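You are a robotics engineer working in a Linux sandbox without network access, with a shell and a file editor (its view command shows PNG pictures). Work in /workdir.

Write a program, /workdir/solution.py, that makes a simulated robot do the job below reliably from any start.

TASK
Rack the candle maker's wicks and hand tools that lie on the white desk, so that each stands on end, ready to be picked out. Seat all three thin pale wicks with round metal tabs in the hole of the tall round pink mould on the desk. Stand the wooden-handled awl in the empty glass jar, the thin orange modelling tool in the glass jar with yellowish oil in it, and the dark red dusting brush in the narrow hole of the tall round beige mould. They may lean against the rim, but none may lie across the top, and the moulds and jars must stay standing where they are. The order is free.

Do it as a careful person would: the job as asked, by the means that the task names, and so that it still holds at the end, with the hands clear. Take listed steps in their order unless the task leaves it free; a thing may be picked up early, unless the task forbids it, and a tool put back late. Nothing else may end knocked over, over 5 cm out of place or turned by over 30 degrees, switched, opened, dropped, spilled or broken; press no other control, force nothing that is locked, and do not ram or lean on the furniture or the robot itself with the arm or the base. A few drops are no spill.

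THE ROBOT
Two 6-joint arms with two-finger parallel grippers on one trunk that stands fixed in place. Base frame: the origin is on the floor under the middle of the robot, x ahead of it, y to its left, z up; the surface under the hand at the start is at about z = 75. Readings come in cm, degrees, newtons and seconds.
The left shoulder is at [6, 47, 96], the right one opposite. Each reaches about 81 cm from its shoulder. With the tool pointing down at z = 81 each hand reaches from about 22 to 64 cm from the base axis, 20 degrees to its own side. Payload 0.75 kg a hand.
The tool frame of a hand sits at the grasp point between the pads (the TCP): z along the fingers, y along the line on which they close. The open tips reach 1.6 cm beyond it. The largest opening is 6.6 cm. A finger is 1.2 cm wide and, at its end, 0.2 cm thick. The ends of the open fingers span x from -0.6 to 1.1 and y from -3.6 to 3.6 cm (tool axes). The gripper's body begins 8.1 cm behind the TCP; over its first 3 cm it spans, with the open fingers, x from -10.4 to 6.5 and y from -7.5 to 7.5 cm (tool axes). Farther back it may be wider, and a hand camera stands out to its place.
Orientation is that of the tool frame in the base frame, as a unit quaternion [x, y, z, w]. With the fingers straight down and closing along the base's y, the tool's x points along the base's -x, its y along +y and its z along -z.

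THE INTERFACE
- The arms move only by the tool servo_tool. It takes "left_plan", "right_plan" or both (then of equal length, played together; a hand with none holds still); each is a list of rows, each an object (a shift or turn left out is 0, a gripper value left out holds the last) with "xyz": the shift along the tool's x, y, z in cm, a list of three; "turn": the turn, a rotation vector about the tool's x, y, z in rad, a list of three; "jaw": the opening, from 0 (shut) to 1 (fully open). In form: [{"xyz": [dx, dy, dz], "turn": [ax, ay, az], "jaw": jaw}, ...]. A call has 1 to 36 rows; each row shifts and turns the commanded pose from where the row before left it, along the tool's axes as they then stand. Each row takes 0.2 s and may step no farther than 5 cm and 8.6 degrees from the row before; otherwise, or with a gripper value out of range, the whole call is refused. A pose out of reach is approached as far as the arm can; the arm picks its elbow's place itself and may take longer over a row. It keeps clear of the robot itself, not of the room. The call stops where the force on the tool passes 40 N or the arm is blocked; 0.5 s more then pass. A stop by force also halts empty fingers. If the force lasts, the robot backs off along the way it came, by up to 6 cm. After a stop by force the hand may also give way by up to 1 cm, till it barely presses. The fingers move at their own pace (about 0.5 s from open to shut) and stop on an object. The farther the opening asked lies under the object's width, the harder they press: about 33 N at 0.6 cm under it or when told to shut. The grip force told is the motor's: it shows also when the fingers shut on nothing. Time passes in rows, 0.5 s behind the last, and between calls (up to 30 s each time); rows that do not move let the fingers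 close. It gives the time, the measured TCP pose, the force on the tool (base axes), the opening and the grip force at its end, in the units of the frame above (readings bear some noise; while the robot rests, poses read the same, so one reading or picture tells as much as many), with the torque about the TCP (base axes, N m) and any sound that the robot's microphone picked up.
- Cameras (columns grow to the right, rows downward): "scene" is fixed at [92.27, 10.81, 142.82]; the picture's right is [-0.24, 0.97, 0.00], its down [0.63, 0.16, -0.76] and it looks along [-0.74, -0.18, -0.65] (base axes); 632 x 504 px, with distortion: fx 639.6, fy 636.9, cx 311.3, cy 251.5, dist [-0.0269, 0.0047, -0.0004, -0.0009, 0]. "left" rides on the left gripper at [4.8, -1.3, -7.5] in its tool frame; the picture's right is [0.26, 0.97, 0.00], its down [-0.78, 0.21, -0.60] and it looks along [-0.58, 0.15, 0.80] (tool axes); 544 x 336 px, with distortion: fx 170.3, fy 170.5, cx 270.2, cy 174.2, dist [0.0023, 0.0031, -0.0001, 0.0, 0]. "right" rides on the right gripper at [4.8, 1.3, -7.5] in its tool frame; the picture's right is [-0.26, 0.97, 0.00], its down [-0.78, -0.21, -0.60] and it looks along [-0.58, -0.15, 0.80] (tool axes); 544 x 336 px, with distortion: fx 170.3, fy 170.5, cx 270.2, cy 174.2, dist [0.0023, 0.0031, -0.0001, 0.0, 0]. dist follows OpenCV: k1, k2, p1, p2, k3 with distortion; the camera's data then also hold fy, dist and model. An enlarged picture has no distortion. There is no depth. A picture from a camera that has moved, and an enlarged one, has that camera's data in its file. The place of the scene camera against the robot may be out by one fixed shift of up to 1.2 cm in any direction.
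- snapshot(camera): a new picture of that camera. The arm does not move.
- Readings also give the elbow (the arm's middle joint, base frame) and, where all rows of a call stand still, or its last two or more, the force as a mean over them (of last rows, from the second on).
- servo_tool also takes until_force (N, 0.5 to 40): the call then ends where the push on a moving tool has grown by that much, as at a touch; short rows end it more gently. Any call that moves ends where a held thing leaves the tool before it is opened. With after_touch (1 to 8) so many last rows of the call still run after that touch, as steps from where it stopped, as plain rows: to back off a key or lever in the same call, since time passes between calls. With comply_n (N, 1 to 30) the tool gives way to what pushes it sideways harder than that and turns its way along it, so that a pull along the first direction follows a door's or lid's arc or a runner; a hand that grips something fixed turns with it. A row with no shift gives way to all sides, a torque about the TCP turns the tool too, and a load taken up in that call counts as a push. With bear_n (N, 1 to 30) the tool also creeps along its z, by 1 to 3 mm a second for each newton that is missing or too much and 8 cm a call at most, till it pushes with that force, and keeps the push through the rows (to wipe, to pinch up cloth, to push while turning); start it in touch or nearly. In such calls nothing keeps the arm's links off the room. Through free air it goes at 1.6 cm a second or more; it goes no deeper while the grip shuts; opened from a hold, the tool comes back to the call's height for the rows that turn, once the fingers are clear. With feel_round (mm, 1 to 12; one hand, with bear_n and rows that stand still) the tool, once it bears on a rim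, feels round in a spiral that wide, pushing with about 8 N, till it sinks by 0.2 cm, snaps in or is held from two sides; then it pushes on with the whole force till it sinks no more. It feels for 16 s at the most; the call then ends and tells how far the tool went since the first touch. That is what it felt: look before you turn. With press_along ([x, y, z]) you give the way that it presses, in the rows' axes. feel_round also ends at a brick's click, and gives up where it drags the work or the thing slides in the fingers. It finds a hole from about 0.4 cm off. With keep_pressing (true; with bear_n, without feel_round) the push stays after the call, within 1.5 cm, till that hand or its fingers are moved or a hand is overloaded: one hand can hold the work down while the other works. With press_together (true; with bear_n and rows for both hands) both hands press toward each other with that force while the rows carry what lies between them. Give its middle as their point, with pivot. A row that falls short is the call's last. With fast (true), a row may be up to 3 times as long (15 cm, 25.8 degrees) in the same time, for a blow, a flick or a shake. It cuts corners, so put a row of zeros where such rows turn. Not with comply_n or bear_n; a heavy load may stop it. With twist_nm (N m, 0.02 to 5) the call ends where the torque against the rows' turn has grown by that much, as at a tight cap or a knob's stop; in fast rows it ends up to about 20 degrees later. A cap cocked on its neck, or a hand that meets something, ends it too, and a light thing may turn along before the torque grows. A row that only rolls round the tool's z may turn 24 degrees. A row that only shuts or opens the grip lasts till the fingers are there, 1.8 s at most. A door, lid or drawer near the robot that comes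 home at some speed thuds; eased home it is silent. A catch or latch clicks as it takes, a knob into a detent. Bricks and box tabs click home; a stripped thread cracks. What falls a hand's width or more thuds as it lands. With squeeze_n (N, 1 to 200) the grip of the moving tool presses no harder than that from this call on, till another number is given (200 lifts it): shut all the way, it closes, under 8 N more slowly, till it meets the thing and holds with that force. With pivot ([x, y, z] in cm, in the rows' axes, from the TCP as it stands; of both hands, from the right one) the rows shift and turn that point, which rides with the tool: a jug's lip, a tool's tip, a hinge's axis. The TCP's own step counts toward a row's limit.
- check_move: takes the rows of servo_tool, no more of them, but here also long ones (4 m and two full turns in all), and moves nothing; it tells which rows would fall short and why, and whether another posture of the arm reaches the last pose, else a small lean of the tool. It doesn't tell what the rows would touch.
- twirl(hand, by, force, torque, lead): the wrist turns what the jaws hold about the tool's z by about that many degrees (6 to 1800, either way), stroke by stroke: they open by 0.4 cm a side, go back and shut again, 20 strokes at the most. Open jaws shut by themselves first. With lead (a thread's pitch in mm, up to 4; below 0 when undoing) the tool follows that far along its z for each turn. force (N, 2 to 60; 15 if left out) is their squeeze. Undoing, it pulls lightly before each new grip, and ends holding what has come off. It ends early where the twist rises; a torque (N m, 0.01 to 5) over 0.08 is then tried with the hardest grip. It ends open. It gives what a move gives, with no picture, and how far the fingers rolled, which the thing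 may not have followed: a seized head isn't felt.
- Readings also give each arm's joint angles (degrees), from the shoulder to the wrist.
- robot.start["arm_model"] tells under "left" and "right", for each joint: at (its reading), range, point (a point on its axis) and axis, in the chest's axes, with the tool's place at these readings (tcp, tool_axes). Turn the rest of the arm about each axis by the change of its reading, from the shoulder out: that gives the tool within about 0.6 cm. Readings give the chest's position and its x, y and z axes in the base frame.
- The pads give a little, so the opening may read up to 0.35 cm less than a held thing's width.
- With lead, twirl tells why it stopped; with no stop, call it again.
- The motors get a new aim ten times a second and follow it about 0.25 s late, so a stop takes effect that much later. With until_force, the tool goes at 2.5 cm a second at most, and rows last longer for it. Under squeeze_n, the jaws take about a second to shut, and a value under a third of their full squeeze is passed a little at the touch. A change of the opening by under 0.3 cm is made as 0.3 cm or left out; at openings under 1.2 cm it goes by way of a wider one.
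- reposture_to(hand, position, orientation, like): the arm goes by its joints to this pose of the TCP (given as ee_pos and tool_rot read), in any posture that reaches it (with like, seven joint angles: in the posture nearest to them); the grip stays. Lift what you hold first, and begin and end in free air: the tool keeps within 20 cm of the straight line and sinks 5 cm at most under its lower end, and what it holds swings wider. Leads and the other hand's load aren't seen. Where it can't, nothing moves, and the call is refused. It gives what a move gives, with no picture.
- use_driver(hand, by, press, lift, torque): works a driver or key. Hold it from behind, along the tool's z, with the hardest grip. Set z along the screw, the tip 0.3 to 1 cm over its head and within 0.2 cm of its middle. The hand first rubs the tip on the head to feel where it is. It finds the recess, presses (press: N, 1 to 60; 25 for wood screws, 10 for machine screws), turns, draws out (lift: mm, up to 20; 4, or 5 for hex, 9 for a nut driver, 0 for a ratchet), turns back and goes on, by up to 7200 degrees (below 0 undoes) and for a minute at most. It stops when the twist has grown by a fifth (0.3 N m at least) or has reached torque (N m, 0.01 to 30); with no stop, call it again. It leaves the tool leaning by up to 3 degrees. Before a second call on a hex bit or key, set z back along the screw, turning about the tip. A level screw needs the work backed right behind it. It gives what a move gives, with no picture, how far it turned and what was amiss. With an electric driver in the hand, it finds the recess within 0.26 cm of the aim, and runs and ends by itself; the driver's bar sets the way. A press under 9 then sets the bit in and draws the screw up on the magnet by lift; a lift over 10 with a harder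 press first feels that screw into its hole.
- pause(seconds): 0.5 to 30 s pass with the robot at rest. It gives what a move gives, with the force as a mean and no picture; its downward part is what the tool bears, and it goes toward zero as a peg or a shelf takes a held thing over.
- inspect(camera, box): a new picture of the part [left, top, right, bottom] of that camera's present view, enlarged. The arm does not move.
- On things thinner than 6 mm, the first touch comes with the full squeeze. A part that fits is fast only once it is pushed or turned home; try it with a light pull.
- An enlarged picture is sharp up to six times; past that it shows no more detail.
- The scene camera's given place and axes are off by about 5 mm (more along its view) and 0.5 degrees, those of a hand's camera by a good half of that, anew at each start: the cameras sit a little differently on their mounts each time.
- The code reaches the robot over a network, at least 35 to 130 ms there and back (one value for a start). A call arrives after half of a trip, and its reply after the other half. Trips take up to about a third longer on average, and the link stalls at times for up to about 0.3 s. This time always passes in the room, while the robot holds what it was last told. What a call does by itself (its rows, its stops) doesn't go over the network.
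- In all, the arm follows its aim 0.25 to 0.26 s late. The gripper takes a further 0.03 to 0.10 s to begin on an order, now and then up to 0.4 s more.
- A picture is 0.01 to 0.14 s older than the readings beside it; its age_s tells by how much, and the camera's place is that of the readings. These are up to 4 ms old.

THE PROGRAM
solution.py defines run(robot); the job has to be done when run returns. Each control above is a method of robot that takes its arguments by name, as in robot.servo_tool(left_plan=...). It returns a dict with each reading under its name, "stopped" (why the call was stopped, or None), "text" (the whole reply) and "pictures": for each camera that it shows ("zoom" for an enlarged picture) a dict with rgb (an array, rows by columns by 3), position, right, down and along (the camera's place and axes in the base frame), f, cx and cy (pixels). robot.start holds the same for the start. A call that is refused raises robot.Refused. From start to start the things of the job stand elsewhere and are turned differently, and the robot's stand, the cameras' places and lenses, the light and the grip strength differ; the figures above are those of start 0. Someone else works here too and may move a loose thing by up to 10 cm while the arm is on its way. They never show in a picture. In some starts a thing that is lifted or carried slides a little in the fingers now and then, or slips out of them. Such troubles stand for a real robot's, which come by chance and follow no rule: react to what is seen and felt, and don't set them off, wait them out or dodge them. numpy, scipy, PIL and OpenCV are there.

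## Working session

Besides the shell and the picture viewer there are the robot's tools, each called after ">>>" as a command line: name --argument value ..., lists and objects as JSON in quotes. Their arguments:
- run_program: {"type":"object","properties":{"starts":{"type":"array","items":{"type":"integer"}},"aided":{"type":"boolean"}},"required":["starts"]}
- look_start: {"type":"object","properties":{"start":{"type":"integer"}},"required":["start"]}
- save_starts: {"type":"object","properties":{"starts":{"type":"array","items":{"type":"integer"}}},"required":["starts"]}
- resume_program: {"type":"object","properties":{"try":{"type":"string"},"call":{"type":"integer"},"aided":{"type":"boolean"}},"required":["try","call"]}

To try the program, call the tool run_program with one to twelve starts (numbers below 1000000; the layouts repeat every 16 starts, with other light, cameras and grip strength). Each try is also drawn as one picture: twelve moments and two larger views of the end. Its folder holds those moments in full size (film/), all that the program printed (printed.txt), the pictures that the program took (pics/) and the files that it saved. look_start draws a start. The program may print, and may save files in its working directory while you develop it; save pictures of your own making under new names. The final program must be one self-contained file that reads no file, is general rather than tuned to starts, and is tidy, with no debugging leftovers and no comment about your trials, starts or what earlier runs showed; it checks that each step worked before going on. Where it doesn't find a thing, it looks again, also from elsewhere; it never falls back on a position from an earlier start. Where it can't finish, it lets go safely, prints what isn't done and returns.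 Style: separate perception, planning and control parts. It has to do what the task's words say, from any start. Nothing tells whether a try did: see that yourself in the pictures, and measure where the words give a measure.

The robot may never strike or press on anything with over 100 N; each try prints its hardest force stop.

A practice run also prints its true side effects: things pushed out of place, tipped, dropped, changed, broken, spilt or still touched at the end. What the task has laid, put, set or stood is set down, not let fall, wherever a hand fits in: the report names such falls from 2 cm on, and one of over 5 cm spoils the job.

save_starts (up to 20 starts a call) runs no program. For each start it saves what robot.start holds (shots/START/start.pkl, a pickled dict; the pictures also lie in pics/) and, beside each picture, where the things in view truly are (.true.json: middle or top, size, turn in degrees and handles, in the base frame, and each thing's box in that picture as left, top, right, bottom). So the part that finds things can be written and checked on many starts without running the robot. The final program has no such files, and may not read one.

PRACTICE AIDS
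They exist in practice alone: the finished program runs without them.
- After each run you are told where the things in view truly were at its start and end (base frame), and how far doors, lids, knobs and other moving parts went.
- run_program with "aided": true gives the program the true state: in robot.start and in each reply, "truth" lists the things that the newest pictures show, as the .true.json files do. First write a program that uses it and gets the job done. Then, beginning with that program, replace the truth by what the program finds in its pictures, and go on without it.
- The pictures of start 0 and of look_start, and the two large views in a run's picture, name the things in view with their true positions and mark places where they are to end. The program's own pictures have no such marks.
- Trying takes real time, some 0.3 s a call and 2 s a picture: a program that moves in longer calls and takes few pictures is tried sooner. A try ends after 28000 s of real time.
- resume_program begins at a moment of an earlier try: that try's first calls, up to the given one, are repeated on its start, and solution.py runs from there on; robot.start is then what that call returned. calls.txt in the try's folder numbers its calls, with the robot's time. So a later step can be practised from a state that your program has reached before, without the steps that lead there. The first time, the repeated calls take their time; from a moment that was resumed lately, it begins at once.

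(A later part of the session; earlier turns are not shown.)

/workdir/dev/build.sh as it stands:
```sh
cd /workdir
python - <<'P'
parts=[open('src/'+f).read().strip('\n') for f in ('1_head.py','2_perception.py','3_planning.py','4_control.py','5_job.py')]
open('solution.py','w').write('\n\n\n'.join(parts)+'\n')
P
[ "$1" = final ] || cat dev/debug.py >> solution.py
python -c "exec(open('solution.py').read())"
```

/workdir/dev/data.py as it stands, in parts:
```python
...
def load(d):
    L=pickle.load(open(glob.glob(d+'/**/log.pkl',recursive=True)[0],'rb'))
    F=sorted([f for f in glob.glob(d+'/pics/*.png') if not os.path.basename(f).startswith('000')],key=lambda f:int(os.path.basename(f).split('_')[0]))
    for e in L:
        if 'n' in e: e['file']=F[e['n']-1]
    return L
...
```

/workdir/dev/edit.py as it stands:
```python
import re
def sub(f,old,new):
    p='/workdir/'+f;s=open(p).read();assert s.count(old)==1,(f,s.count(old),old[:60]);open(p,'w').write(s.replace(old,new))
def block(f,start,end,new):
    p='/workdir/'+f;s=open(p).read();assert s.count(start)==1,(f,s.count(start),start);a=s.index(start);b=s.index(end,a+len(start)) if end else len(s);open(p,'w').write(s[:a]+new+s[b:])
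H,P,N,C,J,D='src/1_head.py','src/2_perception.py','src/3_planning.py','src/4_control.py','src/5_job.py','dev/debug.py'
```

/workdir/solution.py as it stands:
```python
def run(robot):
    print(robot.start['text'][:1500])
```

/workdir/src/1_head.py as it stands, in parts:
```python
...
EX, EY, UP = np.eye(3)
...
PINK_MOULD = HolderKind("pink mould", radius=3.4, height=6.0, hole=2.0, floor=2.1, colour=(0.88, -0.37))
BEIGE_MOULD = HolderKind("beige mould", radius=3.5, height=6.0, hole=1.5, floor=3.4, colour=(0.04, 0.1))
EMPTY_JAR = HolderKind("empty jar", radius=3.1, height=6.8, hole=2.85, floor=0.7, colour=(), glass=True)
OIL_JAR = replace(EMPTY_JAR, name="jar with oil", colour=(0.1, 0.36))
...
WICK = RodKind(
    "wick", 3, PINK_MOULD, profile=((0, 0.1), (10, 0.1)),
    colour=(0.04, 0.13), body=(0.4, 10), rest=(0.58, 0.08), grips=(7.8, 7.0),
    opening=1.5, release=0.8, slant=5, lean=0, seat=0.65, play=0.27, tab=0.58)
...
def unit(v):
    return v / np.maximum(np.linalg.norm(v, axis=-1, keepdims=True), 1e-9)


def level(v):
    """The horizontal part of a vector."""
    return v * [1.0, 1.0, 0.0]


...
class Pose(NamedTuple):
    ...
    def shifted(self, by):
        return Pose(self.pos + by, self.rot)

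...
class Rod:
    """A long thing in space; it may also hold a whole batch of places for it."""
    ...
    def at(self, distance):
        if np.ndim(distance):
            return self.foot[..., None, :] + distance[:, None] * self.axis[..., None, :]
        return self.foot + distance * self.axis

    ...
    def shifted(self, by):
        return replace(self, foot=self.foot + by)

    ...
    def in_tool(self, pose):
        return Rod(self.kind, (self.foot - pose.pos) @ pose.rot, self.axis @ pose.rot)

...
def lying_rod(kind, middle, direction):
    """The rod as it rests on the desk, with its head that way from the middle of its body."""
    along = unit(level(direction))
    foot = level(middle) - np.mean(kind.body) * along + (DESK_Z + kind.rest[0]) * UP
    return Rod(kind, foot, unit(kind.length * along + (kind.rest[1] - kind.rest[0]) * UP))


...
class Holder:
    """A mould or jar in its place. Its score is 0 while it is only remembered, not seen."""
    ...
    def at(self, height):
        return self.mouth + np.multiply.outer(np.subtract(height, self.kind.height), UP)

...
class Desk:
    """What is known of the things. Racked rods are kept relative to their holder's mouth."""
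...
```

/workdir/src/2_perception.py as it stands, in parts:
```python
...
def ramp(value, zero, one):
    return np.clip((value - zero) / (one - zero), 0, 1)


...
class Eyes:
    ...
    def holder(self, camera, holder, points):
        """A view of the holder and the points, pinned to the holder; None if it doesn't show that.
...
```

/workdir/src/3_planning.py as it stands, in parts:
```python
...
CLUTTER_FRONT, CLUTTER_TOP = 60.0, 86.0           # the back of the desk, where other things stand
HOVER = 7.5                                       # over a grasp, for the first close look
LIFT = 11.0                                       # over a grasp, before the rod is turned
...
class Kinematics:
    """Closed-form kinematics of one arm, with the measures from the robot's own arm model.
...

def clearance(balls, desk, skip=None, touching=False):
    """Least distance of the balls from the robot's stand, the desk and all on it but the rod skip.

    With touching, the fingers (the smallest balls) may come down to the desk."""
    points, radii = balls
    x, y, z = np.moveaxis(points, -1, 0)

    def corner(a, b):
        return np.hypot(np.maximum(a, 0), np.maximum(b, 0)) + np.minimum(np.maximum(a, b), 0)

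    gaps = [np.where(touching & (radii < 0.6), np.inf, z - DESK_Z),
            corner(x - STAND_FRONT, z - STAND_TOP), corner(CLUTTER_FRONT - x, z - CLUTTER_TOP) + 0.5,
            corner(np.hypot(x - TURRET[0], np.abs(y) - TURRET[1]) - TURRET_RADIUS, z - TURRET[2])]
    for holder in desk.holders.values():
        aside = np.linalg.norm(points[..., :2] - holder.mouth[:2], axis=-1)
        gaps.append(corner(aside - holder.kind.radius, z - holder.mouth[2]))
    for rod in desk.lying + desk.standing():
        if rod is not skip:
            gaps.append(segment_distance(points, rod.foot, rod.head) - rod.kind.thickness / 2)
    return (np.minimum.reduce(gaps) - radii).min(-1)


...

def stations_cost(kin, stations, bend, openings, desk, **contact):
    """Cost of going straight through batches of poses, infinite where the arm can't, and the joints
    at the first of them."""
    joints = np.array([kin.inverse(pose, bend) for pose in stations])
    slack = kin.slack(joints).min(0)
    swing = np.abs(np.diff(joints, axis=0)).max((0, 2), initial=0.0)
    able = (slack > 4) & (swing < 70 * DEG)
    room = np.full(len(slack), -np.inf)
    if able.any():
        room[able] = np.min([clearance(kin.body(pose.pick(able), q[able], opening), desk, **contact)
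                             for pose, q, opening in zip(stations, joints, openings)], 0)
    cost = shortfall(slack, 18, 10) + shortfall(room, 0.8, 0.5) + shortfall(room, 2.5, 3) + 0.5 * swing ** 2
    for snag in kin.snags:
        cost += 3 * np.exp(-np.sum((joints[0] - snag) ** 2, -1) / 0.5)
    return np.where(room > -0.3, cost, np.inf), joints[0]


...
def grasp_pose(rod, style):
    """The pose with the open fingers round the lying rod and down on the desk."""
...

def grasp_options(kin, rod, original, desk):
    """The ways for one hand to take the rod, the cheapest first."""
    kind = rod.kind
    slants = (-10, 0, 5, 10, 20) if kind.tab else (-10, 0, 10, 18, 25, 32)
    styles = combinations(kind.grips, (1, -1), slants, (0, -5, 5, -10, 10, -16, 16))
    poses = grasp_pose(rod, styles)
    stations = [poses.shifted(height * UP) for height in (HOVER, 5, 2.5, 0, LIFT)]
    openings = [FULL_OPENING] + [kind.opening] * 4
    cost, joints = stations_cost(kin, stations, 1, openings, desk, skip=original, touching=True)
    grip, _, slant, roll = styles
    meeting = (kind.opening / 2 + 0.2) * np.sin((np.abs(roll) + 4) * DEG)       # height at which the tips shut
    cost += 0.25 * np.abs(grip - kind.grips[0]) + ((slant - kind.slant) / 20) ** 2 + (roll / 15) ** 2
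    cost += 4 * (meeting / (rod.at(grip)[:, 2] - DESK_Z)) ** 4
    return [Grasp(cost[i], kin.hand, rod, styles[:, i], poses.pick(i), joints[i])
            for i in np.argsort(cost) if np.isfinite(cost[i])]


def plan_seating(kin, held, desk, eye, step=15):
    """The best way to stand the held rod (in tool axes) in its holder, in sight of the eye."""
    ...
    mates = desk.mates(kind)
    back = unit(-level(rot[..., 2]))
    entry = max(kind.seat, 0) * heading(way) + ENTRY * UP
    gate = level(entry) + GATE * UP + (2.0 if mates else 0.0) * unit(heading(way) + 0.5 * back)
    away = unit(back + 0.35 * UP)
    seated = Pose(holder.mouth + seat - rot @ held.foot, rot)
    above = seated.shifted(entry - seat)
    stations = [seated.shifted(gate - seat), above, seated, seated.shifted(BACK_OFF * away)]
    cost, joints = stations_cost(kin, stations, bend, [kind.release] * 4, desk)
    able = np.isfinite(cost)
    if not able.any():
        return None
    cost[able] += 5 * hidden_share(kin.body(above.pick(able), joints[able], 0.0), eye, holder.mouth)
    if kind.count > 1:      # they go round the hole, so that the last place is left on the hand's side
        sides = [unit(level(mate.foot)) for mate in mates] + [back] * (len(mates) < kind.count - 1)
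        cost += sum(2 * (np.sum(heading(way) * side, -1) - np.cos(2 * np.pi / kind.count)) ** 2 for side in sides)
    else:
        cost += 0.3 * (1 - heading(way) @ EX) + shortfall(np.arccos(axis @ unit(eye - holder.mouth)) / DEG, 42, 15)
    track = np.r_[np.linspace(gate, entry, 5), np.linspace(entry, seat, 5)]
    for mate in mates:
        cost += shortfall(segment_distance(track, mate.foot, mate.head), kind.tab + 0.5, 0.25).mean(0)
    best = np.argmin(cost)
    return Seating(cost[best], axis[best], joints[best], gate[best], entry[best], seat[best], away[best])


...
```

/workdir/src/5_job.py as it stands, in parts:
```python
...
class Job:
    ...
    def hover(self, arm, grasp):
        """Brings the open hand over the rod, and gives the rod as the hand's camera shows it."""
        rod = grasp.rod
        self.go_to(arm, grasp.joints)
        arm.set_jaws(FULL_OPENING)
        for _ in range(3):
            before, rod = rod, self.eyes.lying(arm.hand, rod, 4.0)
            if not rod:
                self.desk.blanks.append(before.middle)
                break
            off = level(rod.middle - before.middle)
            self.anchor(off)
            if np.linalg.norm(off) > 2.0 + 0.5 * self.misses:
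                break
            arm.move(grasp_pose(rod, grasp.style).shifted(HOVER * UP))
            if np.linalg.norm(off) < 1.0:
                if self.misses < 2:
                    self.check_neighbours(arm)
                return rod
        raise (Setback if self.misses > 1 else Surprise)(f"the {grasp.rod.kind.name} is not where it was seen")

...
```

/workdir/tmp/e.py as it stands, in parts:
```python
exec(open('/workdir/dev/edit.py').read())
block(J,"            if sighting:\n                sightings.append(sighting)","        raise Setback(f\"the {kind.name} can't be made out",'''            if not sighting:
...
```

```bash
cd /workdir && python - <<'E'
exec(open('/workdir/dev/edit.py').read())
sub(N,'''def grasp_options(kin, rod, original, desk):''','''def hover_offset(rod, style):
    """From a grasp to over the middle of the rod, where the hand's camera takes in both its ends."""
    return HOVER * UP + level(rod.middle - rod.at(style[0]))


def grasp_options(kin, rod, original, desk):''')
sub(N,'''    stations = [poses.shifted(height * UP) for height in (HOVER, 5, 2.5, 0, LIFT)]
''','''    stations = [poses.shifted(by) for by in (*np.linspace(hover_offset(rod, styles), 2.5 * UP, 3), 0, LIFT * UP)]
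''')
sub(J,'''.shifted(HOVER * UP))
            if np''','''.shifted(hover_offset(rod, grasp.style)))
            if np''')
sub(N,'''def clearance(balls, desk, skip=None, touching=False):''','''def clearance(balls, desk, skip=None, touching=False, clutter_front=CLUTTER_FRONT):''')
sub(N,'corner(CLUTTER_FRONT - x,','corner(clutter_front - x,')
sub(N,'''    cost, joints = stations_cost(kin, stations, bend, [kind.release] * 4, desk)
''','''    cost, joints = stations_cost(kin, stations, bend, [kind.release] * 4, desk,
                                 clutter_front=max(CLUTTER_FRONT, holder.mouth[0] + holder.kind.radius + 1))
''')
sub(N,''' for side in sides)
    else:''',''' for side in sides)
        to_helper = unit(level(kin.shoulder * [1, -1, 1] - holder.mouth))       # whose camera has to see past the hand
        cost += 2 * ramp(back @ to_helper, 0.7, 0.9)
    else:''')
s=open(N).read().replace('**contact','**allowances');open(N,'w').write(s)
E
sh dev/build.sh; awk 'length>120' src/*.py; python - <<'E'
exec(open('dev/lib.py').read())
st=pickle.load(open(sorted(glob.glob('shots/*/start.pkl'))[0],'rb'))
kin=Kinematics(st,'left');eye=np.array([97,11,143.])
np.set_printoptions(precision=2,suppress=True)
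for dx in (0,1.3,2.5,3.5,5):
  for dy in(-2,0,2):
    d=Desk();o=np.array([dx,dy,0])
    for k,p in((PINK_MOULD,(54.6,25.6)),(OIL_JAR,(50,13)),(EMPTY_JAR,(47.3,-6.6)),(BEIGE_MOULD,(55.2,-18.8))): d.holders[k]=Holder(k,np.r_[p,75+k.height]+o,1)
    r=lying_rod(WICK,np.array([32,25,0.])+o,-EX);held=r.in_tool(grasp_pose(r,np.array([7.8,1,0,0.])))
    out=[]
    for i in range(3):
        p=plan_seating(kin,held,d,eye)
        if not p: out.append(None);break
        out.append((round(p.cost,1),p.away[:2]));d.racked.append(Rod(WICK,p.seat,UP))
    print(dx,dy,*[x and '%.1f %s'%x for x in out])
E
```

```text
0 -2 0.2 [-0.47  0.82] 2.8 [-0.24  0.91] 3.4 [-0.24  0.91]
0 0 0.2 [-0.47  0.82] 2.8 [-0.24  0.91] 3.4 [-0.24  0.91]
0 2 0.2 [-0.47  0.82] 2.8 [-0.24  0.91] 3.4 [-0.24  0.91]
1.3 -2 0.2 [-0.47  0.82] 2.8 [-0.67  0.67] 3.4 [-0.67  0.67]
1.3 0 0.2 [-0.47  0.82] 2.8 [-0.67  0.67] 3.4 [-0.67  0.67]
1.3 2 0.2 [-0.47  0.82] 2.8 [-0.67  0.67] 3.4 [-0.67  0.67]
2.5 -2 0.2 [-0.47  0.82] 2.8 [-0.67  0.67] 3.4 [-0.67  0.67]
2.5 0 0.2 [-0.47  0.82] 2.8 [-0.67  0.67] 3.4 [-0.67  0.67]
2.5 2 0.2 [-0.47  0.82] 2.8 [-0.67  0.67] 3.4 [-0.67  0.67]
3.5 -2 0.2 [-0.47  0.82] 2.8 [-0.67  0.67] 3.4 [-0.67  0.67]
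3.5 0 0.2 [-0.47  0.82] 2.8 [-0.67  0.67] 3.4 [-0.67  0.67]
3.5 2 0.2 [-0.47  0.82] 2.8 [-0.67  0.67] 3.4 [-0.67  0.67]
5 -2 0.2 [-0.47  0.82] 2.9 [-0.67  0.67] 3.4 [-0.67  0.67]
5 0 0.2 [-0.47  0.82] 2.9 [-0.67  0.67] 3.4 [-0.67  0.67]
5 2 0.2 [-0.47  0.82] 2.8 [-0.67  0.67] 3.4 [-0.67  0.67]
```

```bash
cd /workdir && python - <<'E'
import pickle,glob
exec(open('tmp/final_v1.py').read())
st=pickle.load(open(sorted(glob.glob('shots/*/start.pkl'))[0],'rb'))
kin=Kinematics(st,'left');eye=np.array([97,11,143.])
for dx in (0,1.3,2.5,3.5,5):
    d=Desk();o=np.array([dx,0,0])
    for k,p in((PINK_MOULD,(54.6,25.6)),(OIL_JAR,(50,13)),(EMPTY_JAR,(47.3,-6.6)),(BEIGE_MOULD,(55.2,-18.8))): d.holders[k]=Holder(k,np.r_[p,75+k.height]+o,1)
    r=lying_rod(WICK,np.array([32,25,0.])+o,-EX);held=r.in_tool(grasp_pose(r,np.array([7.8,1,0,0.])))
    p=plan_seating(kin,held,d,eye);print(dx,p and round(p.cost,1))
E
tail -3 solution.py | cut -c1-80
```

```text
0 0.2
1.3 0.2
2.5 0.2
3.5 0.2
5 1.9
        L('end; cpu %.0f'%(_time.process_time()-t))
    pickle.dump(R.log,open('log.pkl','wb'))
    print(''.join(l[:110] for l in open('out.txt') if l[0].isalpha())[-700:])
```

>>> run_program --starts '[301,302,305,306,307,308,309,311,312,313,314,315]' --aided false

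```text
start 301: the program ran to its end; ended at 392 s after 555 calls; force stops 0; side effects: modelling tool is still touched; picture: runs/033_start301/film.png
truly, at the start (base frame, cm): tabbed wick middle [27.0, 20.0, 75.3], turned -90.0 degrees; tall pink tulip mould middle [41.9, 22.3, 78.0], turned 168.0 degrees; tabbed wick middle [37.0, 12.0, 75.4], turned -90.0 degrees; tabbed wick middle [27.0, 28.0, 75.3], turned -90.0 degrees; wooden awl middle [28.8, 4.8, 75.7], turned 39.0 degrees; empty candle jar middle [51.4, -1.3, 78.4], turned 7.0 degrees; orange modelling tool middle [33.1, -11.1, 75.5], turned -73.0 degrees; empty candle jar middle [53.2, 9.5, 78.4], turned 85.0 degrees; dusting brush middle [44.6, -28.2, 75.6], turned 38.0 degrees; tall rosebud mould middle [47.6, -16.9, 78.0], turned -92.0 degrees; warming plate middle [68.8, 26.3, 80.4], turned -88.0 degrees
truly, at the end (base frame, cm): tabbed wick middle [40.5, 22.7, 81.9], turned 141.0 degrees; tall pink tulip mould middle [41.9, 22.3, 78.0], turned 168.0 degrees; tabbed wick middle [42.2, 21.9, 82.0], turned -116.0 degrees; tabbed wick middle [40.1, 22.4, 82.0], turned -143.0 degrees; wooden awl middle [28.8, 4.8, 75.7], turned 39.0 degrees; empty candle jar middle [51.4, -1.3, 78.4], turned 7.0 degrees; orange modelling tool middle [56.2, 4.5, 91.6], turned 123.0 degrees; empty candle jar middle [53.2, 9.5, 78.4], turned 85.0 degrees; dusting brush middle [44.6, -28.2, 75.6], turned 38.0 degrees; tall rosebud mould middle [47.6, -16.9, 78.0], turned -92.0 degrees; fan button middle [70.4, 4.1, 77.9], slid to -0.0 (shut 0.0, open 0.2); blue hand fan middle [72.5, 4.7, 76.8], turned -74.0 degrees; fan rotor middle [77.3, 6.1, 76.8], turned to 0.0 degrees (shut 0.0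, open 360.0); warming plate middle [68.8, 26.3, 80.4], turned -88.0 degrees; warming plate cord middle [59.9, -24.0, 75.7]; wick case lid middle [86.8, -20.6, 78.5], turned to -0.0 degrees (shut 0.0, open 125.0)
truly, parts that move: fan button slides from 0 (shut) to 2 (open) mm: -0 at the start, -0 to -0 on the way, -0 at the end; fan rotor turns from 0 (shut) to 360 (open) degrees: 0 at the start, 0 to 0 on the way, 0 at the end; wick case lid turns from 0 (shut) to 125 (open) degrees: -0 at the start, -0 to -0 on the way, -0 at the end; dial turns from 0 (shut) to 355 (open) degrees: 0 at the start, 0 to 0 on the way, 0 at the end
Trying again: the left arm can't go that way
Trying again: the left arm can't go that way
Trying again: the left arm can't go that way
Trying again: the left arm can't go that way
Trying again: the left arm can't go that way
Trying again: the left arm can't go that way
Trying again: the left arm can't go that way
Trying again: the left arm can't go that way
Trying again: the left arm can't go that way
Trying again: the left arm can't go that way
Trying again: the left arm can't go that way
CRASH Traceback (most recent call last):
Refused: row 30 goes too far

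start 302: the program ran to its end; ended at 485 s after 560 calls; force stops 0; side effects: none; picture: runs/033_start302/film.png
truly, at the start (base frame, cm): tabbed wick middle [32.0, 20.0, 75.3], turned -90.0 degrees; tall pink tulip mould middle [52.8, 23.4, 78.0], turned 14.0 degrees; tabbed wick middle [42.0, 12.0, 75.4], turned -90.0 degrees; tabbed wick middle [32.0, 28.0, 75.3], turned -90.0 degrees; wooden awl middle [31.6, 9.7, 75.7], turned 72.0 degrees; empty candle jar middle [49.0, -4.4, 78.4], turned 74.0 degrees; orange modelling tool middle [36.3, -5.4, 75.5], turned -147.0 degrees; empty candle jar middle [56.7, 8.9, 78.4], turned -75.0 degrees; dusting brush middle [32.8, -22.5, 75.6], turned 38.0 degrees; tall rosebud mould middle [54.4, -15.4, 78.0], turned 87.0 degrees; warming plate cord middle [64.9, -24.0, 75.7]
truly, at the end (base frame, cm): tabbed wick middle [52.5, 24.1, 82.0], turned 85.0 degrees; tall pink tulip mould middle [52.8, 23.4, 78.0], turned 14.0 degrees; tabbed wick middle [53.6, 23.4, 82.0], turned 49.0 degrees; tabbed wick middle [52.1, 22.8, 82.0], turned 78.0 degrees; wooden awl middle [48.8, -2.9, 81.2], turned -89.0 degrees; empty candle jar middle [49.0, -4.4, 78.4], turned 74.0 degrees; orange modelling tool middle [57.9, 11.3, 82.4], turned -119.0 degrees; empty candle jar middle [56.7, 8.9, 78.4], turned -75.0 degrees; dusting brush middle [50.5, -16.0, 84.8], turned -169.0 degrees; tall rosebud mould middle [54.4, -15.4, 78.0], turned 87.0 degrees; small weighing cup middle [21.5, 67.5, 77.3], turned -90.0 degrees
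truly, parts that move: fan rotor turns from 0 (shut) to 360 (open) degrees: 0 at the start, 0 to 0 on the way, 0 at the end; fan button slides from 0 (shut) to 2 (open) mm: -0 at the start, -0 to -0 on the way, -0 at the end; dial turns from 0 (shut) to 355 (open) degrees: 0 at the start, 0 to 0 on the way, 0 at the end; top drawer unit drawer slides from 0 (shut) to 535 (open) mm: 0 at the start, 0 to 0 on the way, 0 at the end; sprung tweezer leaf turns from 0 (shut) to 6 (open) degrees: -0 at the start, -0 to -0 on the way, -0 at the end; wick case lid turns from 0 (shut) to 125 (open) degrees: -0 at the start, -0 to -0 on the way, -0 at the end
All wicks and tools stand in their holders.

start 305: the program ran to its end; ended at 428 s after 573 calls; force stops 1, the hardest at 40 N; side effects: none; picture: runs/033_start305/film.png
truly, at the start (base frame, cm): tabbed wick middle [27.0, 20.0, 75.3], turned -90.0 degrees; tall pink tulip mould middle [41.9, 21.0, 78.0], turned 91.0 degrees; tabbed wick middle [37.0, 12.0, 75.4], turned -90.0 degrees; tabbed wick middle [27.0, 28.0, 75.3], turned -90.0 degrees; wooden awl middle [31.7, 2.8, 75.7], turned -167.0 degrees; empty candle jar middle [47.0, 4.4, 78.4], turned 73.0 degrees; orange modelling tool middle [28.0, -10.8, 75.5], turned -57.0 degrees; empty candle jar middle [54.5, 15.9, 78.4], turned -12.0 degrees; dusting brush middle [29.8, -34.4, 75.6], turned -67.0 degrees; tall rosebud mould middle [40.1, -15.8, 78.0], turned -93.0 degrees
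truly, at the end (base frame, cm): tabbed wick middle [42.2, 21.7, 82.0], turned 147.0 degrees; tall pink tulip mould middle [41.9, 21.0, 78.0], turned 91.0 degrees; tabbed wick middle [41.1, 20.4, 82.0], turned -102.0 degrees; tabbed wick middle [42.6, 20.5, 82.0], turned -6.0 degrees; wooden awl middle [48.3, 3.6, 81.2], turned 150.0 degrees; empty candle jar middle [47.0, 4.4, 78.4], turned 73.0 degrees; orange modelling tool middle [56.9, 14.5, 82.4], turned 151.0 degrees; empty candle jar middle [54.5, 15.9, 78.4], turned -12.0 degrees; dusting brush middle [39.8, -19.7, 84.8], turned -93.0 degrees; tall rosebud mould middle [40.1, -15.8, 78.0], turned -93.0 degrees; warming plate cord middle [59.9, -24.0, 75.7]
truly, parts that move: fan button slides from 0 (shut) to 2 (open) mm: -0 at the start, -0 to -0 on the way, -0 at the end; fan rotor turns from 0 (shut) to 360 (open) degrees: 0 at the start, 0 to 0 on the way, 0 at the end; dial turns from 0 (shut) to 355 (open) degrees: 0 at the start, 0 to 0 on the way, 0 at the end; wick case lid turns from 0 (shut) to 125 (open) degrees: -0 at the start, -0 to -0 on the way, -0 at the end
Trying again: stopped in row 1 (left hand): the force on the tool passed its limit at 40 N (the readings are fAll wicks and tools stand in their holders.

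start 306: the program ran to its end; ended at 436 s after 553 calls; force stops 0; side effects: none; picture: runs/033_start306/film.png
truly, at the start (base frame, cm): tabbed wick middle [27.0, 20.0, 75.3], turned -90.0 degrees; tall pink tulip mould middle [52.3, 21.1, 78.0], turned 78.0 degrees; tabbed wick middle [37.0, 12.0, 75.4], turned -90.0 degrees; tabbed wick middle [27.0, 28.0, 75.3], turned -90.0 degrees; wooden awl middle [32.2, 3.8, 75.7], turned 133.0 degrees; empty candle jar middle [44.0, -1.0, 78.4], turned -90.0 degrees; orange modelling tool middle [44.2, -7.6, 75.5], turned -6.0 degrees; empty candle jar middle [54.2, 8.1, 78.4], turned -179.0 degrees; dusting brush middle [36.0, -34.2, 75.6], turned -111.0 degrees; tall rosebud mould middle [44.9, -20.0, 78.0], turned 107.0 degrees; warming plate middle [68.8, 26.3, 80.4], turned -88.0 degrees
truly, at the end (base frame, cm): tabbed wick middle [51.5, 22.6, 81.7], turned 86.0 degrees; tall pink tulip mould middle [52.3, 21.1, 78.0], turned 78.0 degrees; tabbed wick middle [53.1, 20.4, 82.0], turned 161.0 degrees; tabbed wick middle [51.8, 22.9, 81.7], turned 99.0 degrees; wooden awl middle [45.4, -1.3, 81.2], turned 174.0 degrees; empty candle jar middle [43.9, -1.1, 78.4], turned -90.0 degrees; orange modelling tool middle [51.5, 7.9, 82.4], turned 1.0 degrees; empty candle jar middle [54.2, 8.1, 78.4], turned -179.0 degrees; dusting brush middle [48.8, -19.1, 84.8], turned 11.0 degrees; tall rosebud mould middle [44.9, -20.0, 78.0], turned 107.0 degrees; small weighing cup middle [16.5, 67.5, 77.3], turned -90.0 degrees; warming plate cord middle [59.9, -24.0, 75.7]
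truly, parts that move: fan button slides from 0 (shut) to 2 (open) mm: -0 at the start, -0 to -0 on the way, -0 at the end; fan rotor turns from 0 (shut) to 360 (open) degrees: 0 at the start, 0 to 0 on the way, 0 at the end; dial turns from 0 (shut) to 355 (open) degrees: 0 at the start, 0 to 0 on the way, 0 at the end; top drawer unit drawer slides from 0 (shut) to 535 (open) mm: 0 at the start, 0 to 0 on the way, 0 at the end; middle drawer unit drawer slides from 0 (shut) to 535 (open) mm: 0 at the start, 0 to 0 on the way, 0 at the end
All wicks and tools stand in their holders.

start 307: the program ran to its end; ended at 454 s after 549 calls; force stops 0; side effects: none; picture: runs/033_start307/film.png
truly, at the start (base frame, cm): tabbed wick middle [32.0, 20.0, 75.3], turned -90.0 degrees; tall pink tulip mould middle [49.6, 23.8, 78.0], turned 20.0 degrees; tabbed wick middle [42.0, 12.0, 75.4], turned -90.0 degrees; tabbed wick middle [32.0, 28.0, 75.3], turned -90.0 degrees; wooden awl middle [34.4, 4.5, 75.7], turned -176.0 degrees; empty candle jar middle [49.0, -1.0, 78.4], turned -90.0 degrees; orange modelling tool middle [36.4, -10.3, 75.5], turned -91.0 degrees; empty candle jar middle [57.8, 3.8, 78.4], turned -157.0 degrees; dusting brush middle [43.0, -32.0, 75.6], turned -145.0 degrees; tall rosebud mould middle [44.9, -12.8, 78.0], turned 7.0 degrees
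truly, at the end (base frame, cm): tabbed wick middle [49.3, 23.1, 82.0], turned -173.0 degrees; tall pink tulip mould middle [49.6, 23.8, 78.0], turned 20.0 degrees; tabbed wick middle [50.3, 24.2, 82.0], turned -71.0 degrees; tabbed wick middle [47.8, 24.3, 82.0], turned -143.0 degrees; wooden awl middle [48.4, -1.6, 81.2], turned 113.0 degrees; empty candle jar middle [48.0, -0.1, 78.4], turned -89.0 degrees; orange modelling tool middle [56.2, 1.6, 82.4], turned 56.0 degrees; empty candle jar middle [57.8, 3.8, 78.4], turned -157.0 degrees; dusting brush middle [48.5, -14.7, 84.8], turned -30.0 degrees; tall rosebud mould middle [44.9, -12.8, 78.0], turned 7.0 degrees
truly, parts that move: fan button slides from 0 (shut) to 2 (open) mm: -0 at the start, -0 to -0 on the way, -0 at the end; fan rotor turns from 0 (shut) to 360 (open) degrees: 0 at the start, 0 to 0 on the way, 0 at the end; dial turns from 0 (shut) to 355 (open) degrees: 0 at the start, 0 to 0 on the way, 0 at the end
All wicks and tools stand in their holders.

start 308: the program ran to its end; ended at 433 s after 550 calls; force stops 0; side effects: none; picture: runs/033_start308/film.png
truly, at the start (base frame, cm): tabbed wick middle [27.0, 20.0, 75.3], turned -90.0 degrees; tall pink tulip mould middle [46.2, 22.1, 78.0], turned -108.0 degrees; tabbed wick middle [37.0, 12.0, 75.4], turned -90.0 degrees; tabbed wick middle [27.0, 28.0, 75.3], turned -90.0 degrees; wooden awl middle [34.8, -1.1, 75.7], turned -46.0 degrees; empty candle jar middle [52.9, 1.8, 78.4], turned -91.0 degrees; orange modelling tool middle [24.3, -22.5, 75.5], turned -98.0 degrees; empty candle jar middle [48.0, 11.1, 78.4], turned 66.0 degrees; dusting brush middle [32.0, -42.9, 75.6], turned -76.0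 degrees; tall rosebud mould middle [43.1, -12.7, 78.0], turned -71.0 degrees; warming plate cord middle [59.9, -24.0, 75.7]; warming plate middle [68.8, 26.3, 80.4], turned -88.0 degrees
truly, at the end (base frame, cm): tabbed wick middle [47.0, 23.7, 82.0], turned 46.0 degrees; tall pink tulip mould middle [46.2, 22.1, 78.0], turned -108.0 degrees; tabbed wick middle [46.8, 21.6, 82.0], turned 67.0 degrees; tabbed wick middle [45.4, 22.2, 82.0], turned 56.0 degrees; wooden awl middle [52.0, 3.0, 81.2], turned -59.0 degrees; empty candle jar middle [52.9, 1.8, 78.4], turned -91.0 degrees; orange modelling tool middle [46.8, 8.6, 82.4], turned 65.0 degrees; empty candle jar middle [48.0, 11.1, 78.4], turned 66.0 degrees; dusting brush middle [44.6, -9.1, 84.8], turned 70.0 degrees; tall rosebud mould middle [43.1, -12.7, 78.0], turned -71.0 degrees; small weighing cup middle [16.5, 67.5, 77.3], turned -90.0 degrees
truly, parts that move: fan rotor turns from 0 (shut) to 360 (open) degrees: 0 at the start, 0 to 0 on the way, 0 at the end; fan button slides from 0 (shut) to 2 (open) mm: -0 at the start, -0 to -0 on the way, -0 at the end; sprung tweezer leaf turns from 0 (shut) to 6 (open) degrees: -0 at the start, -0 to -0 on the way, -0 at the end; top drawer unit drawer slides from 0 (shut) to 535 (open) mm: 0 at the start, 0 to 0 on the way, 0 at the end; wick case lid turns from 0 (shut) to 125 (open) degrees: -0 at the start, -0 to -0 on the way, -0 at the end; dial turns from 0 (shut) to 355 (open) degrees: 0 at the start, 0 to 0 on the way, 0 at the end
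All wicks and tools stand in their holders.

start 309: the program ran to its end; ended at 458 s after 579 calls; force stops 0; side effects: none; picture: runs/033_start309/film.png
truly, at the start (base frame, cm): tabbed wick middle [27.0, 30.0, 75.3], turned -90.0 degrees; tall pink tulip mould middle [53.3, 32.2, 78.0], turned 34.0 degrees; tabbed wick middle [37.0, 22.0, 75.4], turned -90.0 degrees; tabbed wick middle [27.0, 38.0, 75.3], turned -90.0 degrees; wooden awl middle [31.3, 14.0, 75.7], turned 172.0 degrees; empty candle jar middle [48.2, 6.4, 78.4], turned 43.0 degrees; orange modelling tool middle [31.2, 3.7, 75.5], turned -162.0 degrees; empty candle jar middle [49.4, 20.5, 78.4], turned 178.0 degrees; dusting brush middle [32.3, -28.5, 75.6], turned -91.0 degrees; tall rosebud mould middle [51.0, -5.7, 78.0], turned 12.0 degrees; warming plate cord middle [59.9, -14.0, 75.7]; warming plate middle [68.8, 36.3, 80.4], turned -88.0 degrees; fan button middle [70.4, 14.1, 77.9], slid to -0.0 (shut 0.0, open 0.2)
truly, at the end (base frame, cm): tabbed wick middle [53.6, 31.5, 82.0], turned 69.0 degrees; tall pink tulip mould middle [53.3, 32.2, 78.0], turned 34.0 degrees; tabbed wick middle [54.4, 32.8, 81.9], turned -139.0 degrees; tabbed wick middle [55.0, 32.7, 82.0], turned 45.0 degrees; wooden awl middle [49.8, 5.3, 81.8], turned 146.0 degrees; empty candle jar middle [48.2, 6.4, 78.4], turned 43.0 degrees; orange modelling tool middle [52.0, 19.7, 82.4], turned 158.0 degrees; empty candle jar middle [49.4, 20.5, 78.4], turned 178.0 degrees; dusting brush middle [54.9, -6.2, 84.8], turned -5.0 degrees; tall rosebud mould middle [51.0, -5.7, 78.0], turned 12.0 degrees
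truly, parts that move: fan button slides from 0 (shut) to 2 (open) mm: -0 at the start, -0 to -0 on the way, -0 at the end; fan rotor turns from 0 (shut) to 360 (open) degrees: 0 at the start, 0 to 0 on the way, 0 at the end; dial turns from 0 (shut) to 355 (open) degrees: 0 at the start, 0 to 0 on the way, 0 at the end
Trying again: the modelling tool is not where it was seen
All wicks and tools stand in their holders.

start 311: the program ran to its end; ended at 436 s after 563 calls; force stops 0; side effects: none; picture: runs/033_start311/film.png
truly, at the start (base frame, cm): tabbed wick middle [27.0, 25.0, 75.3], turned -90.0 degrees; tall pink tulip mould middle [42.8, 28.1, 78.0], turned -115.0 degrees; tabbed wick middle [37.0, 17.0, 75.4], turned -90.0 degrees; tabbed wick middle [27.0, 33.0, 75.3], turned -90.0 degrees; wooden awl middle [24.6, -6.9, 75.7], turned -93.0 degrees; empty candle jar middle [44.0, 4.0, 78.4], turned -90.0 degrees; orange modelling tool middle [36.3, -10.9, 75.5], turned -85.0 degrees; empty candle jar middle [51.2, 13.6, 78.4], turned -160.0 degrees; dusting brush middle [41.4, -32.5, 75.6], turned -86.0 degrees; tall rosebud mould middle [47.6, -9.2, 78.0], turned -177.0 degrees; warming plate middle [68.8, 31.3, 80.4], turned -88.0 degrees; grey petal veiner middle [70.4, 53.5, 76.4], turned -83.0 degrees; fan button middle [70.4, 9.1, 77.9], slid to -0.0 (shut 0.0, open 0.2)
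truly, at the end (base frame, cm): tabbed wick middle [43.5, 27.8, 82.0], turned -116.0 degrees; tall pink tulip mould middle [42.8, 28.1, 78.0], turned -115.0 degrees; tabbed wick middle [43.0, 29.9, 82.0], turned -169.0 degrees; tabbed wick middle [42.0, 28.0, 82.0], turned 176.0 degrees; wooden awl middle [45.4, 4.5, 81.2], turned -164.0 degrees; empty candle jar middle [44.0, 4.0, 78.4], turned -90.0 degrees; orange modelling tool middle [53.9, 13.8, 82.5], turned -175.0 degrees; empty candle jar middle [51.2, 13.6, 78.4], turned -160.0 degrees; dusting brush middle [51.8, -7.8, 84.8], turned 21.0 degrees; tall rosebud mould middle [47.6, -9.2, 78.0], turned -177.0 degrees
truly, parts that move: fan button slides from 0 (shut) to 2 (open) mm: -0 at the start, -0 to -0 on the way, -0 at the end; fan rotor turns from 0 (shut) to 360 (open) degrees: 0 at the start, 0 to 0 on the way, 0 at the end; dial turns from 0 (shut) to 355 (open) degrees: 0 at the start, 0 to 0 on the way, 0 at the end
All wicks and tools stand in their holders.

start 312: the program ran to its end; ended at 430 s after 548 calls; force stops 0; side effects: none; picture: runs/033_start312/film.png
truly, at the start (base frame, cm): tabbed wick middle [27.0, 25.0, 75.3], turned -90.0 degrees; tall pink tulip mould middle [47.5, 27.8, 78.0], turned -65.0 degrees; tabbed wick middle [37.0, 17.0, 75.4], turned -90.0 degrees; tabbed wick middle [27.0, 33.0, 75.3], turned -90.0 degrees; wooden awl middle [29.5, 6.6, 75.7], turned 162.0 degrees; empty candle jar middle [44.0, 4.0, 78.4], turned -90.0 degrees; orange modelling tool middle [32.1, -8.1, 75.5], turned -104.0 degrees; empty candle jar middle [52.3, 17.2, 78.4], turned 82.0 degrees; dusting brush middle [26.4, -9.3, 75.6], turned 98.0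 degrees; tall rosebud mould middle [48.2, -12.0, 78.0], turned -117.0 degrees; warming plate cord middle [59.9, -19.0, 75.7]; warming plate middle [68.8, 31.3, 80.4], turned -88.0 degrees
truly, at the end (base frame, cm): tabbed wick middle [46.9, 27.7, 82.0], turned 68.0 degrees; tall pink tulip mould middle [47.5, 27.8, 78.0], turned -65.0 degrees; tabbed wick middle [47.8, 29.6, 82.0], turned -151.0 degrees; tabbed wick middle [48.1, 27.5, 82.0], turned 94.0 degrees; wooden awl middle [44.6, 5.3, 81.2], turned -116.0 degrees; empty candle jar middle [44.0, 4.0, 78.4], turned -90.0 degrees; orange modelling tool middle [54.7, 18.6, 82.4], turned -149.0 degrees; empty candle jar middle [52.3, 17.2, 78.4], turned 82.0 degrees; dusting brush middle [44.7, -10.5, 85.0], turned 151.0 degrees; tall rosebud mould middle [48.2, -12.0, 78.0], turned -117.0 degrees
truly, parts that move: fan button slides from 0 (shut) to 2 (open) mm: -0 at the start, -0 to -0 on the way, -0 at the end; fan rotor turns from 0 (shut) to 360 (open) degrees: 0 at the start, 0 to 0 on the way, 0 at the end; dial turns from 0 (shut) to 355 (open) degrees: 0 at the start, 0 to 0 on the way, 0 at the end
All wicks and tools stand in their holders.

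start 313: the program ran to its end; ended at 402 s after 546 calls; force stops 0; side effects: none; picture: runs/033_start313/film.png
truly, at the start (base frame, cm): tabbed wick middle [27.0, 20.0, 75.3], turned -90.0 degrees; tall pink tulip mould middle [40.6, 23.8, 78.0], turned -111.0 degrees; tabbed wick middle [37.0, 12.0, 75.4], turned -90.0 degrees; tabbed wick middle [27.0, 28.0, 75.3], turned -90.0 degrees; wooden awl middle [28.8, 5.8, 75.7], turned -171.0 degrees; empty candle jar middle [44.0, -1.0, 78.4], turned -90.0 degrees; orange modelling tool middle [30.4, -8.0, 75.5], turned -173.0 degrees; empty candle jar middle [51.5, 12.1, 78.4], turned 102.0 degrees; dusting brush middle [35.3, -36.3, 75.6], turned -32.0 degrees; tall rosebud mould middle [50.1, -19.4, 78.0], turned 167.0 degrees
truly, at the end (base frame, cm): tabbed wick middle [39.9, 24.0, 82.0], turned -53.0 degrees; tall pink tulip mould middle [40.6, 23.8, 78.0], turned -111.0 degrees; tabbed wick middle [41.4, 25.5, 82.0], turned -13.0 degrees; tabbed wick middle [41.1, 23.4, 82.0], turned -50.0 degrees; wooden awl middle [45.4, -0.5, 81.2], turned -154.0 degrees; empty candle jar middle [44.0, -1.0, 78.4], turned -90.0 degrees; orange modelling tool middle [54.2, 12.1, 82.4], turned -1.0 degrees; empty candle jar middle [51.5, 12.1, 78.4], turned 102.0 degrees; dusting brush middle [46.1, -19.2, 84.8], turned 177.0 degrees; tall rosebud mould middle [50.1, -19.4, 78.0], turned 167.0 degrees; small weighing cup middle [16.5, 67.5, 77.3], turned -90.0 degrees
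truly, parts that move: fan button slides from 0 (shut) to 2 (open) mm: -0 at the start, -0 to -0 on the way, -0 at the end; fan rotor turns from 0 (shut) to 360 (open) degrees: 0 at the start, 0 to 0 on the way, 0 at the end; dial turns from 0 (shut) to 355 (open) degrees: 0 at the start, 0 to 0 on the way, 0 at the end; top drawer unit drawer slides from 0 (shut) to 535 (open) mm: 0 at the start, 0 to 0 on the way, 0 at the end; wick case lid turns from 0 (shut) to 125 (open) degrees: -0 at the start, -0 to -0 on the way, -0 at the end
All wicks and tools stand in their holders.

start 314: the program ran to its end; ended at 488 s after 632 calls; force stops 1, the hardest at 40 N; side effects: none; picture: runs/033_start314/film.png
truly, at the start (base frame, cm): tabbed wick middle [27.0, 20.0, 75.3], turned -90.0 degrees; tall pink tulip mould middle [54.2, 23.5, 78.0], turned 104.0 degrees; tabbed wick middle [37.0, 12.0, 75.4], turned -90.0 degrees; tabbed wick middle [27.0, 28.0, 75.3], turned -90.0 degrees; wooden awl middle [26.1, -8.1, 75.7], turned -96.0 degrees; empty candle jar middle [44.0, -1.0, 78.4], turned -90.0 degrees; orange modelling tool middle [35.0, -0.3, 75.5], turned 77.0 degrees; empty candle jar middle [51.5, 13.7, 78.4], turned -111.0 degrees; dusting brush middle [40.3, -37.2, 75.6], turned -8.0 degrees; tall rosebud mould middle [52.1, -11.3, 78.0], turned -21.0 degrees; warming plate cord middle [59.9, -24.0, 75.7]; fan button middle [70.4, 4.1, 77.9], slid to -0.0 (shut 0.0, open 0.2)
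truly, at the end (base frame, cm): tabbed wick middle [53.3, 25.0, 82.0], turned -129.0 degrees; tall pink tulip mould middle [54.2, 23.5, 78.0], turned 105.0 degrees; tabbed wick middle [55.0, 23.5, 82.0], turned 137.0 degrees; tabbed wick middle [53.6, 23.1, 82.0], turned -171.0 degrees; wooden awl middle [45.3, -0.2, 81.2], turned -147.0 degrees; empty candle jar middle [44.0, -1.0, 78.4], turned -90.0 degrees; orange modelling tool middle [53.6, 15.5, 82.5], turned 35.0 degrees; empty candle jar middle [51.5, 13.7, 78.4], turned -111.0 degrees; dusting brush middle [54.4, -8.1, 84.8], turned 57.0 degrees; tall rosebud mould middle [52.1, -11.3, 78.0], turned -21.0 degrees; small weighing cup middle [16.5, 67.5, 77.3], turned -90.0 degrees; warming plate cord middle [59.9, -24.0, 75.7]
truly, parts that move: fan button slides from 0 (shut) to 2 (open) mm: -0 at the start, -0 to -0 on the way, -0 at the end; fan rotor turns from 0 (shut) to 360 (open) degrees: 0 at the start, 0 to 0 on the way, 0 at the end; dial turns from 0 (shut) to 355 (open) degrees: 0 at the start, 0 to 0 on the way, 0 at the end
Trying again: the left arm fell short of its aim
Trying again: stopped in row 1 (left hand): the force on the tool passed its limit at 40 N (the readings are fAll wicks and tools stand in their holders.

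start 315: the program ran to its end; ended at 537 s after 619 calls; force stops 0; side effects: none; picture: runs/033_start315/film.png
truly, at the start (base frame, cm): tabbed wick middle [32.0, 25.0, 75.3], turned -90.0 degrees; tall pink tulip mould middle [54.6, 25.6, 78.0], turned 164.0 degrees; tabbed wick middle [42.0, 17.0, 75.4], turned -90.0 degrees; tabbed wick middle [32.0, 33.0, 75.3], turned -90.0 degrees; wooden awl middle [30.2, -4.2, 75.7], turned -105.0 degrees; empty candle jar middle [47.3, -6.6, 78.4], turned -13.0 degrees; orange modelling tool middle [49.6, 4.0, 75.5], turned 6.0 degrees; empty candle jar middle [50.0, 13.0, 78.4], turned -90.0 degrees; dusting brush middle [39.9, -18.9, 75.6], turned 9.0 degrees; tall rosebud mould middle [55.2, -18.8, 78.0], turned -132.0 degrees; warming plate cord middle [64.9, -19.0, 75.7]
truly, at the end (base frame, cm): tabbed wick middle [54.9, 24.9, 82.0], turned 103.0 degrees; tall pink tulip mould middle [54.6, 25.6, 78.0], turned 164.0 degrees; tabbed wick middle [56.4, 26.0, 82.0], turned -126.0 degrees; tabbed wick middle [54.6, 26.3, 82.0], turned 130.0 degrees; wooden awl middle [48.8, -6.8, 81.2], turned 169.0 degrees; empty candle jar middle [47.3, -6.6, 78.4], turned -13.0 degrees; orange modelling tool middle [52.7, 12.4, 82.4], turned 173.0 degrees; empty candle jar middle [50.0, 13.0, 78.4], turned -90.0 degrees; dusting brush middle [59.2, -19.7, 84.8], turned -12.0 degrees; tall rosebud mould middle [55.2, -18.8, 78.0], turned -132.0 degrees
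truly, parts that move: fan button slides from 0 (shut) to 2 (open) mm: -0 at the start, -0 to -0 on the way, -0 at the end; fan rotor turns from 0 (shut) to 360 (open) degrees: 0 at the start, 0 to 0 on the way, 0 at the end; dial turns from 0 (shut) to 355 (open) degrees: 0 at the start, 0 to 0 on the way, 0 at the end; wick case lid turns from 0 (shut) to 125 (open) degrees: -0 at the start, -0 to -0 on the way, -0 at the end
Trying again: the left arm fell short of its aim
Trying again: the pink mould is no longer seen in its place
All wicks and tools stand in their holders.
```

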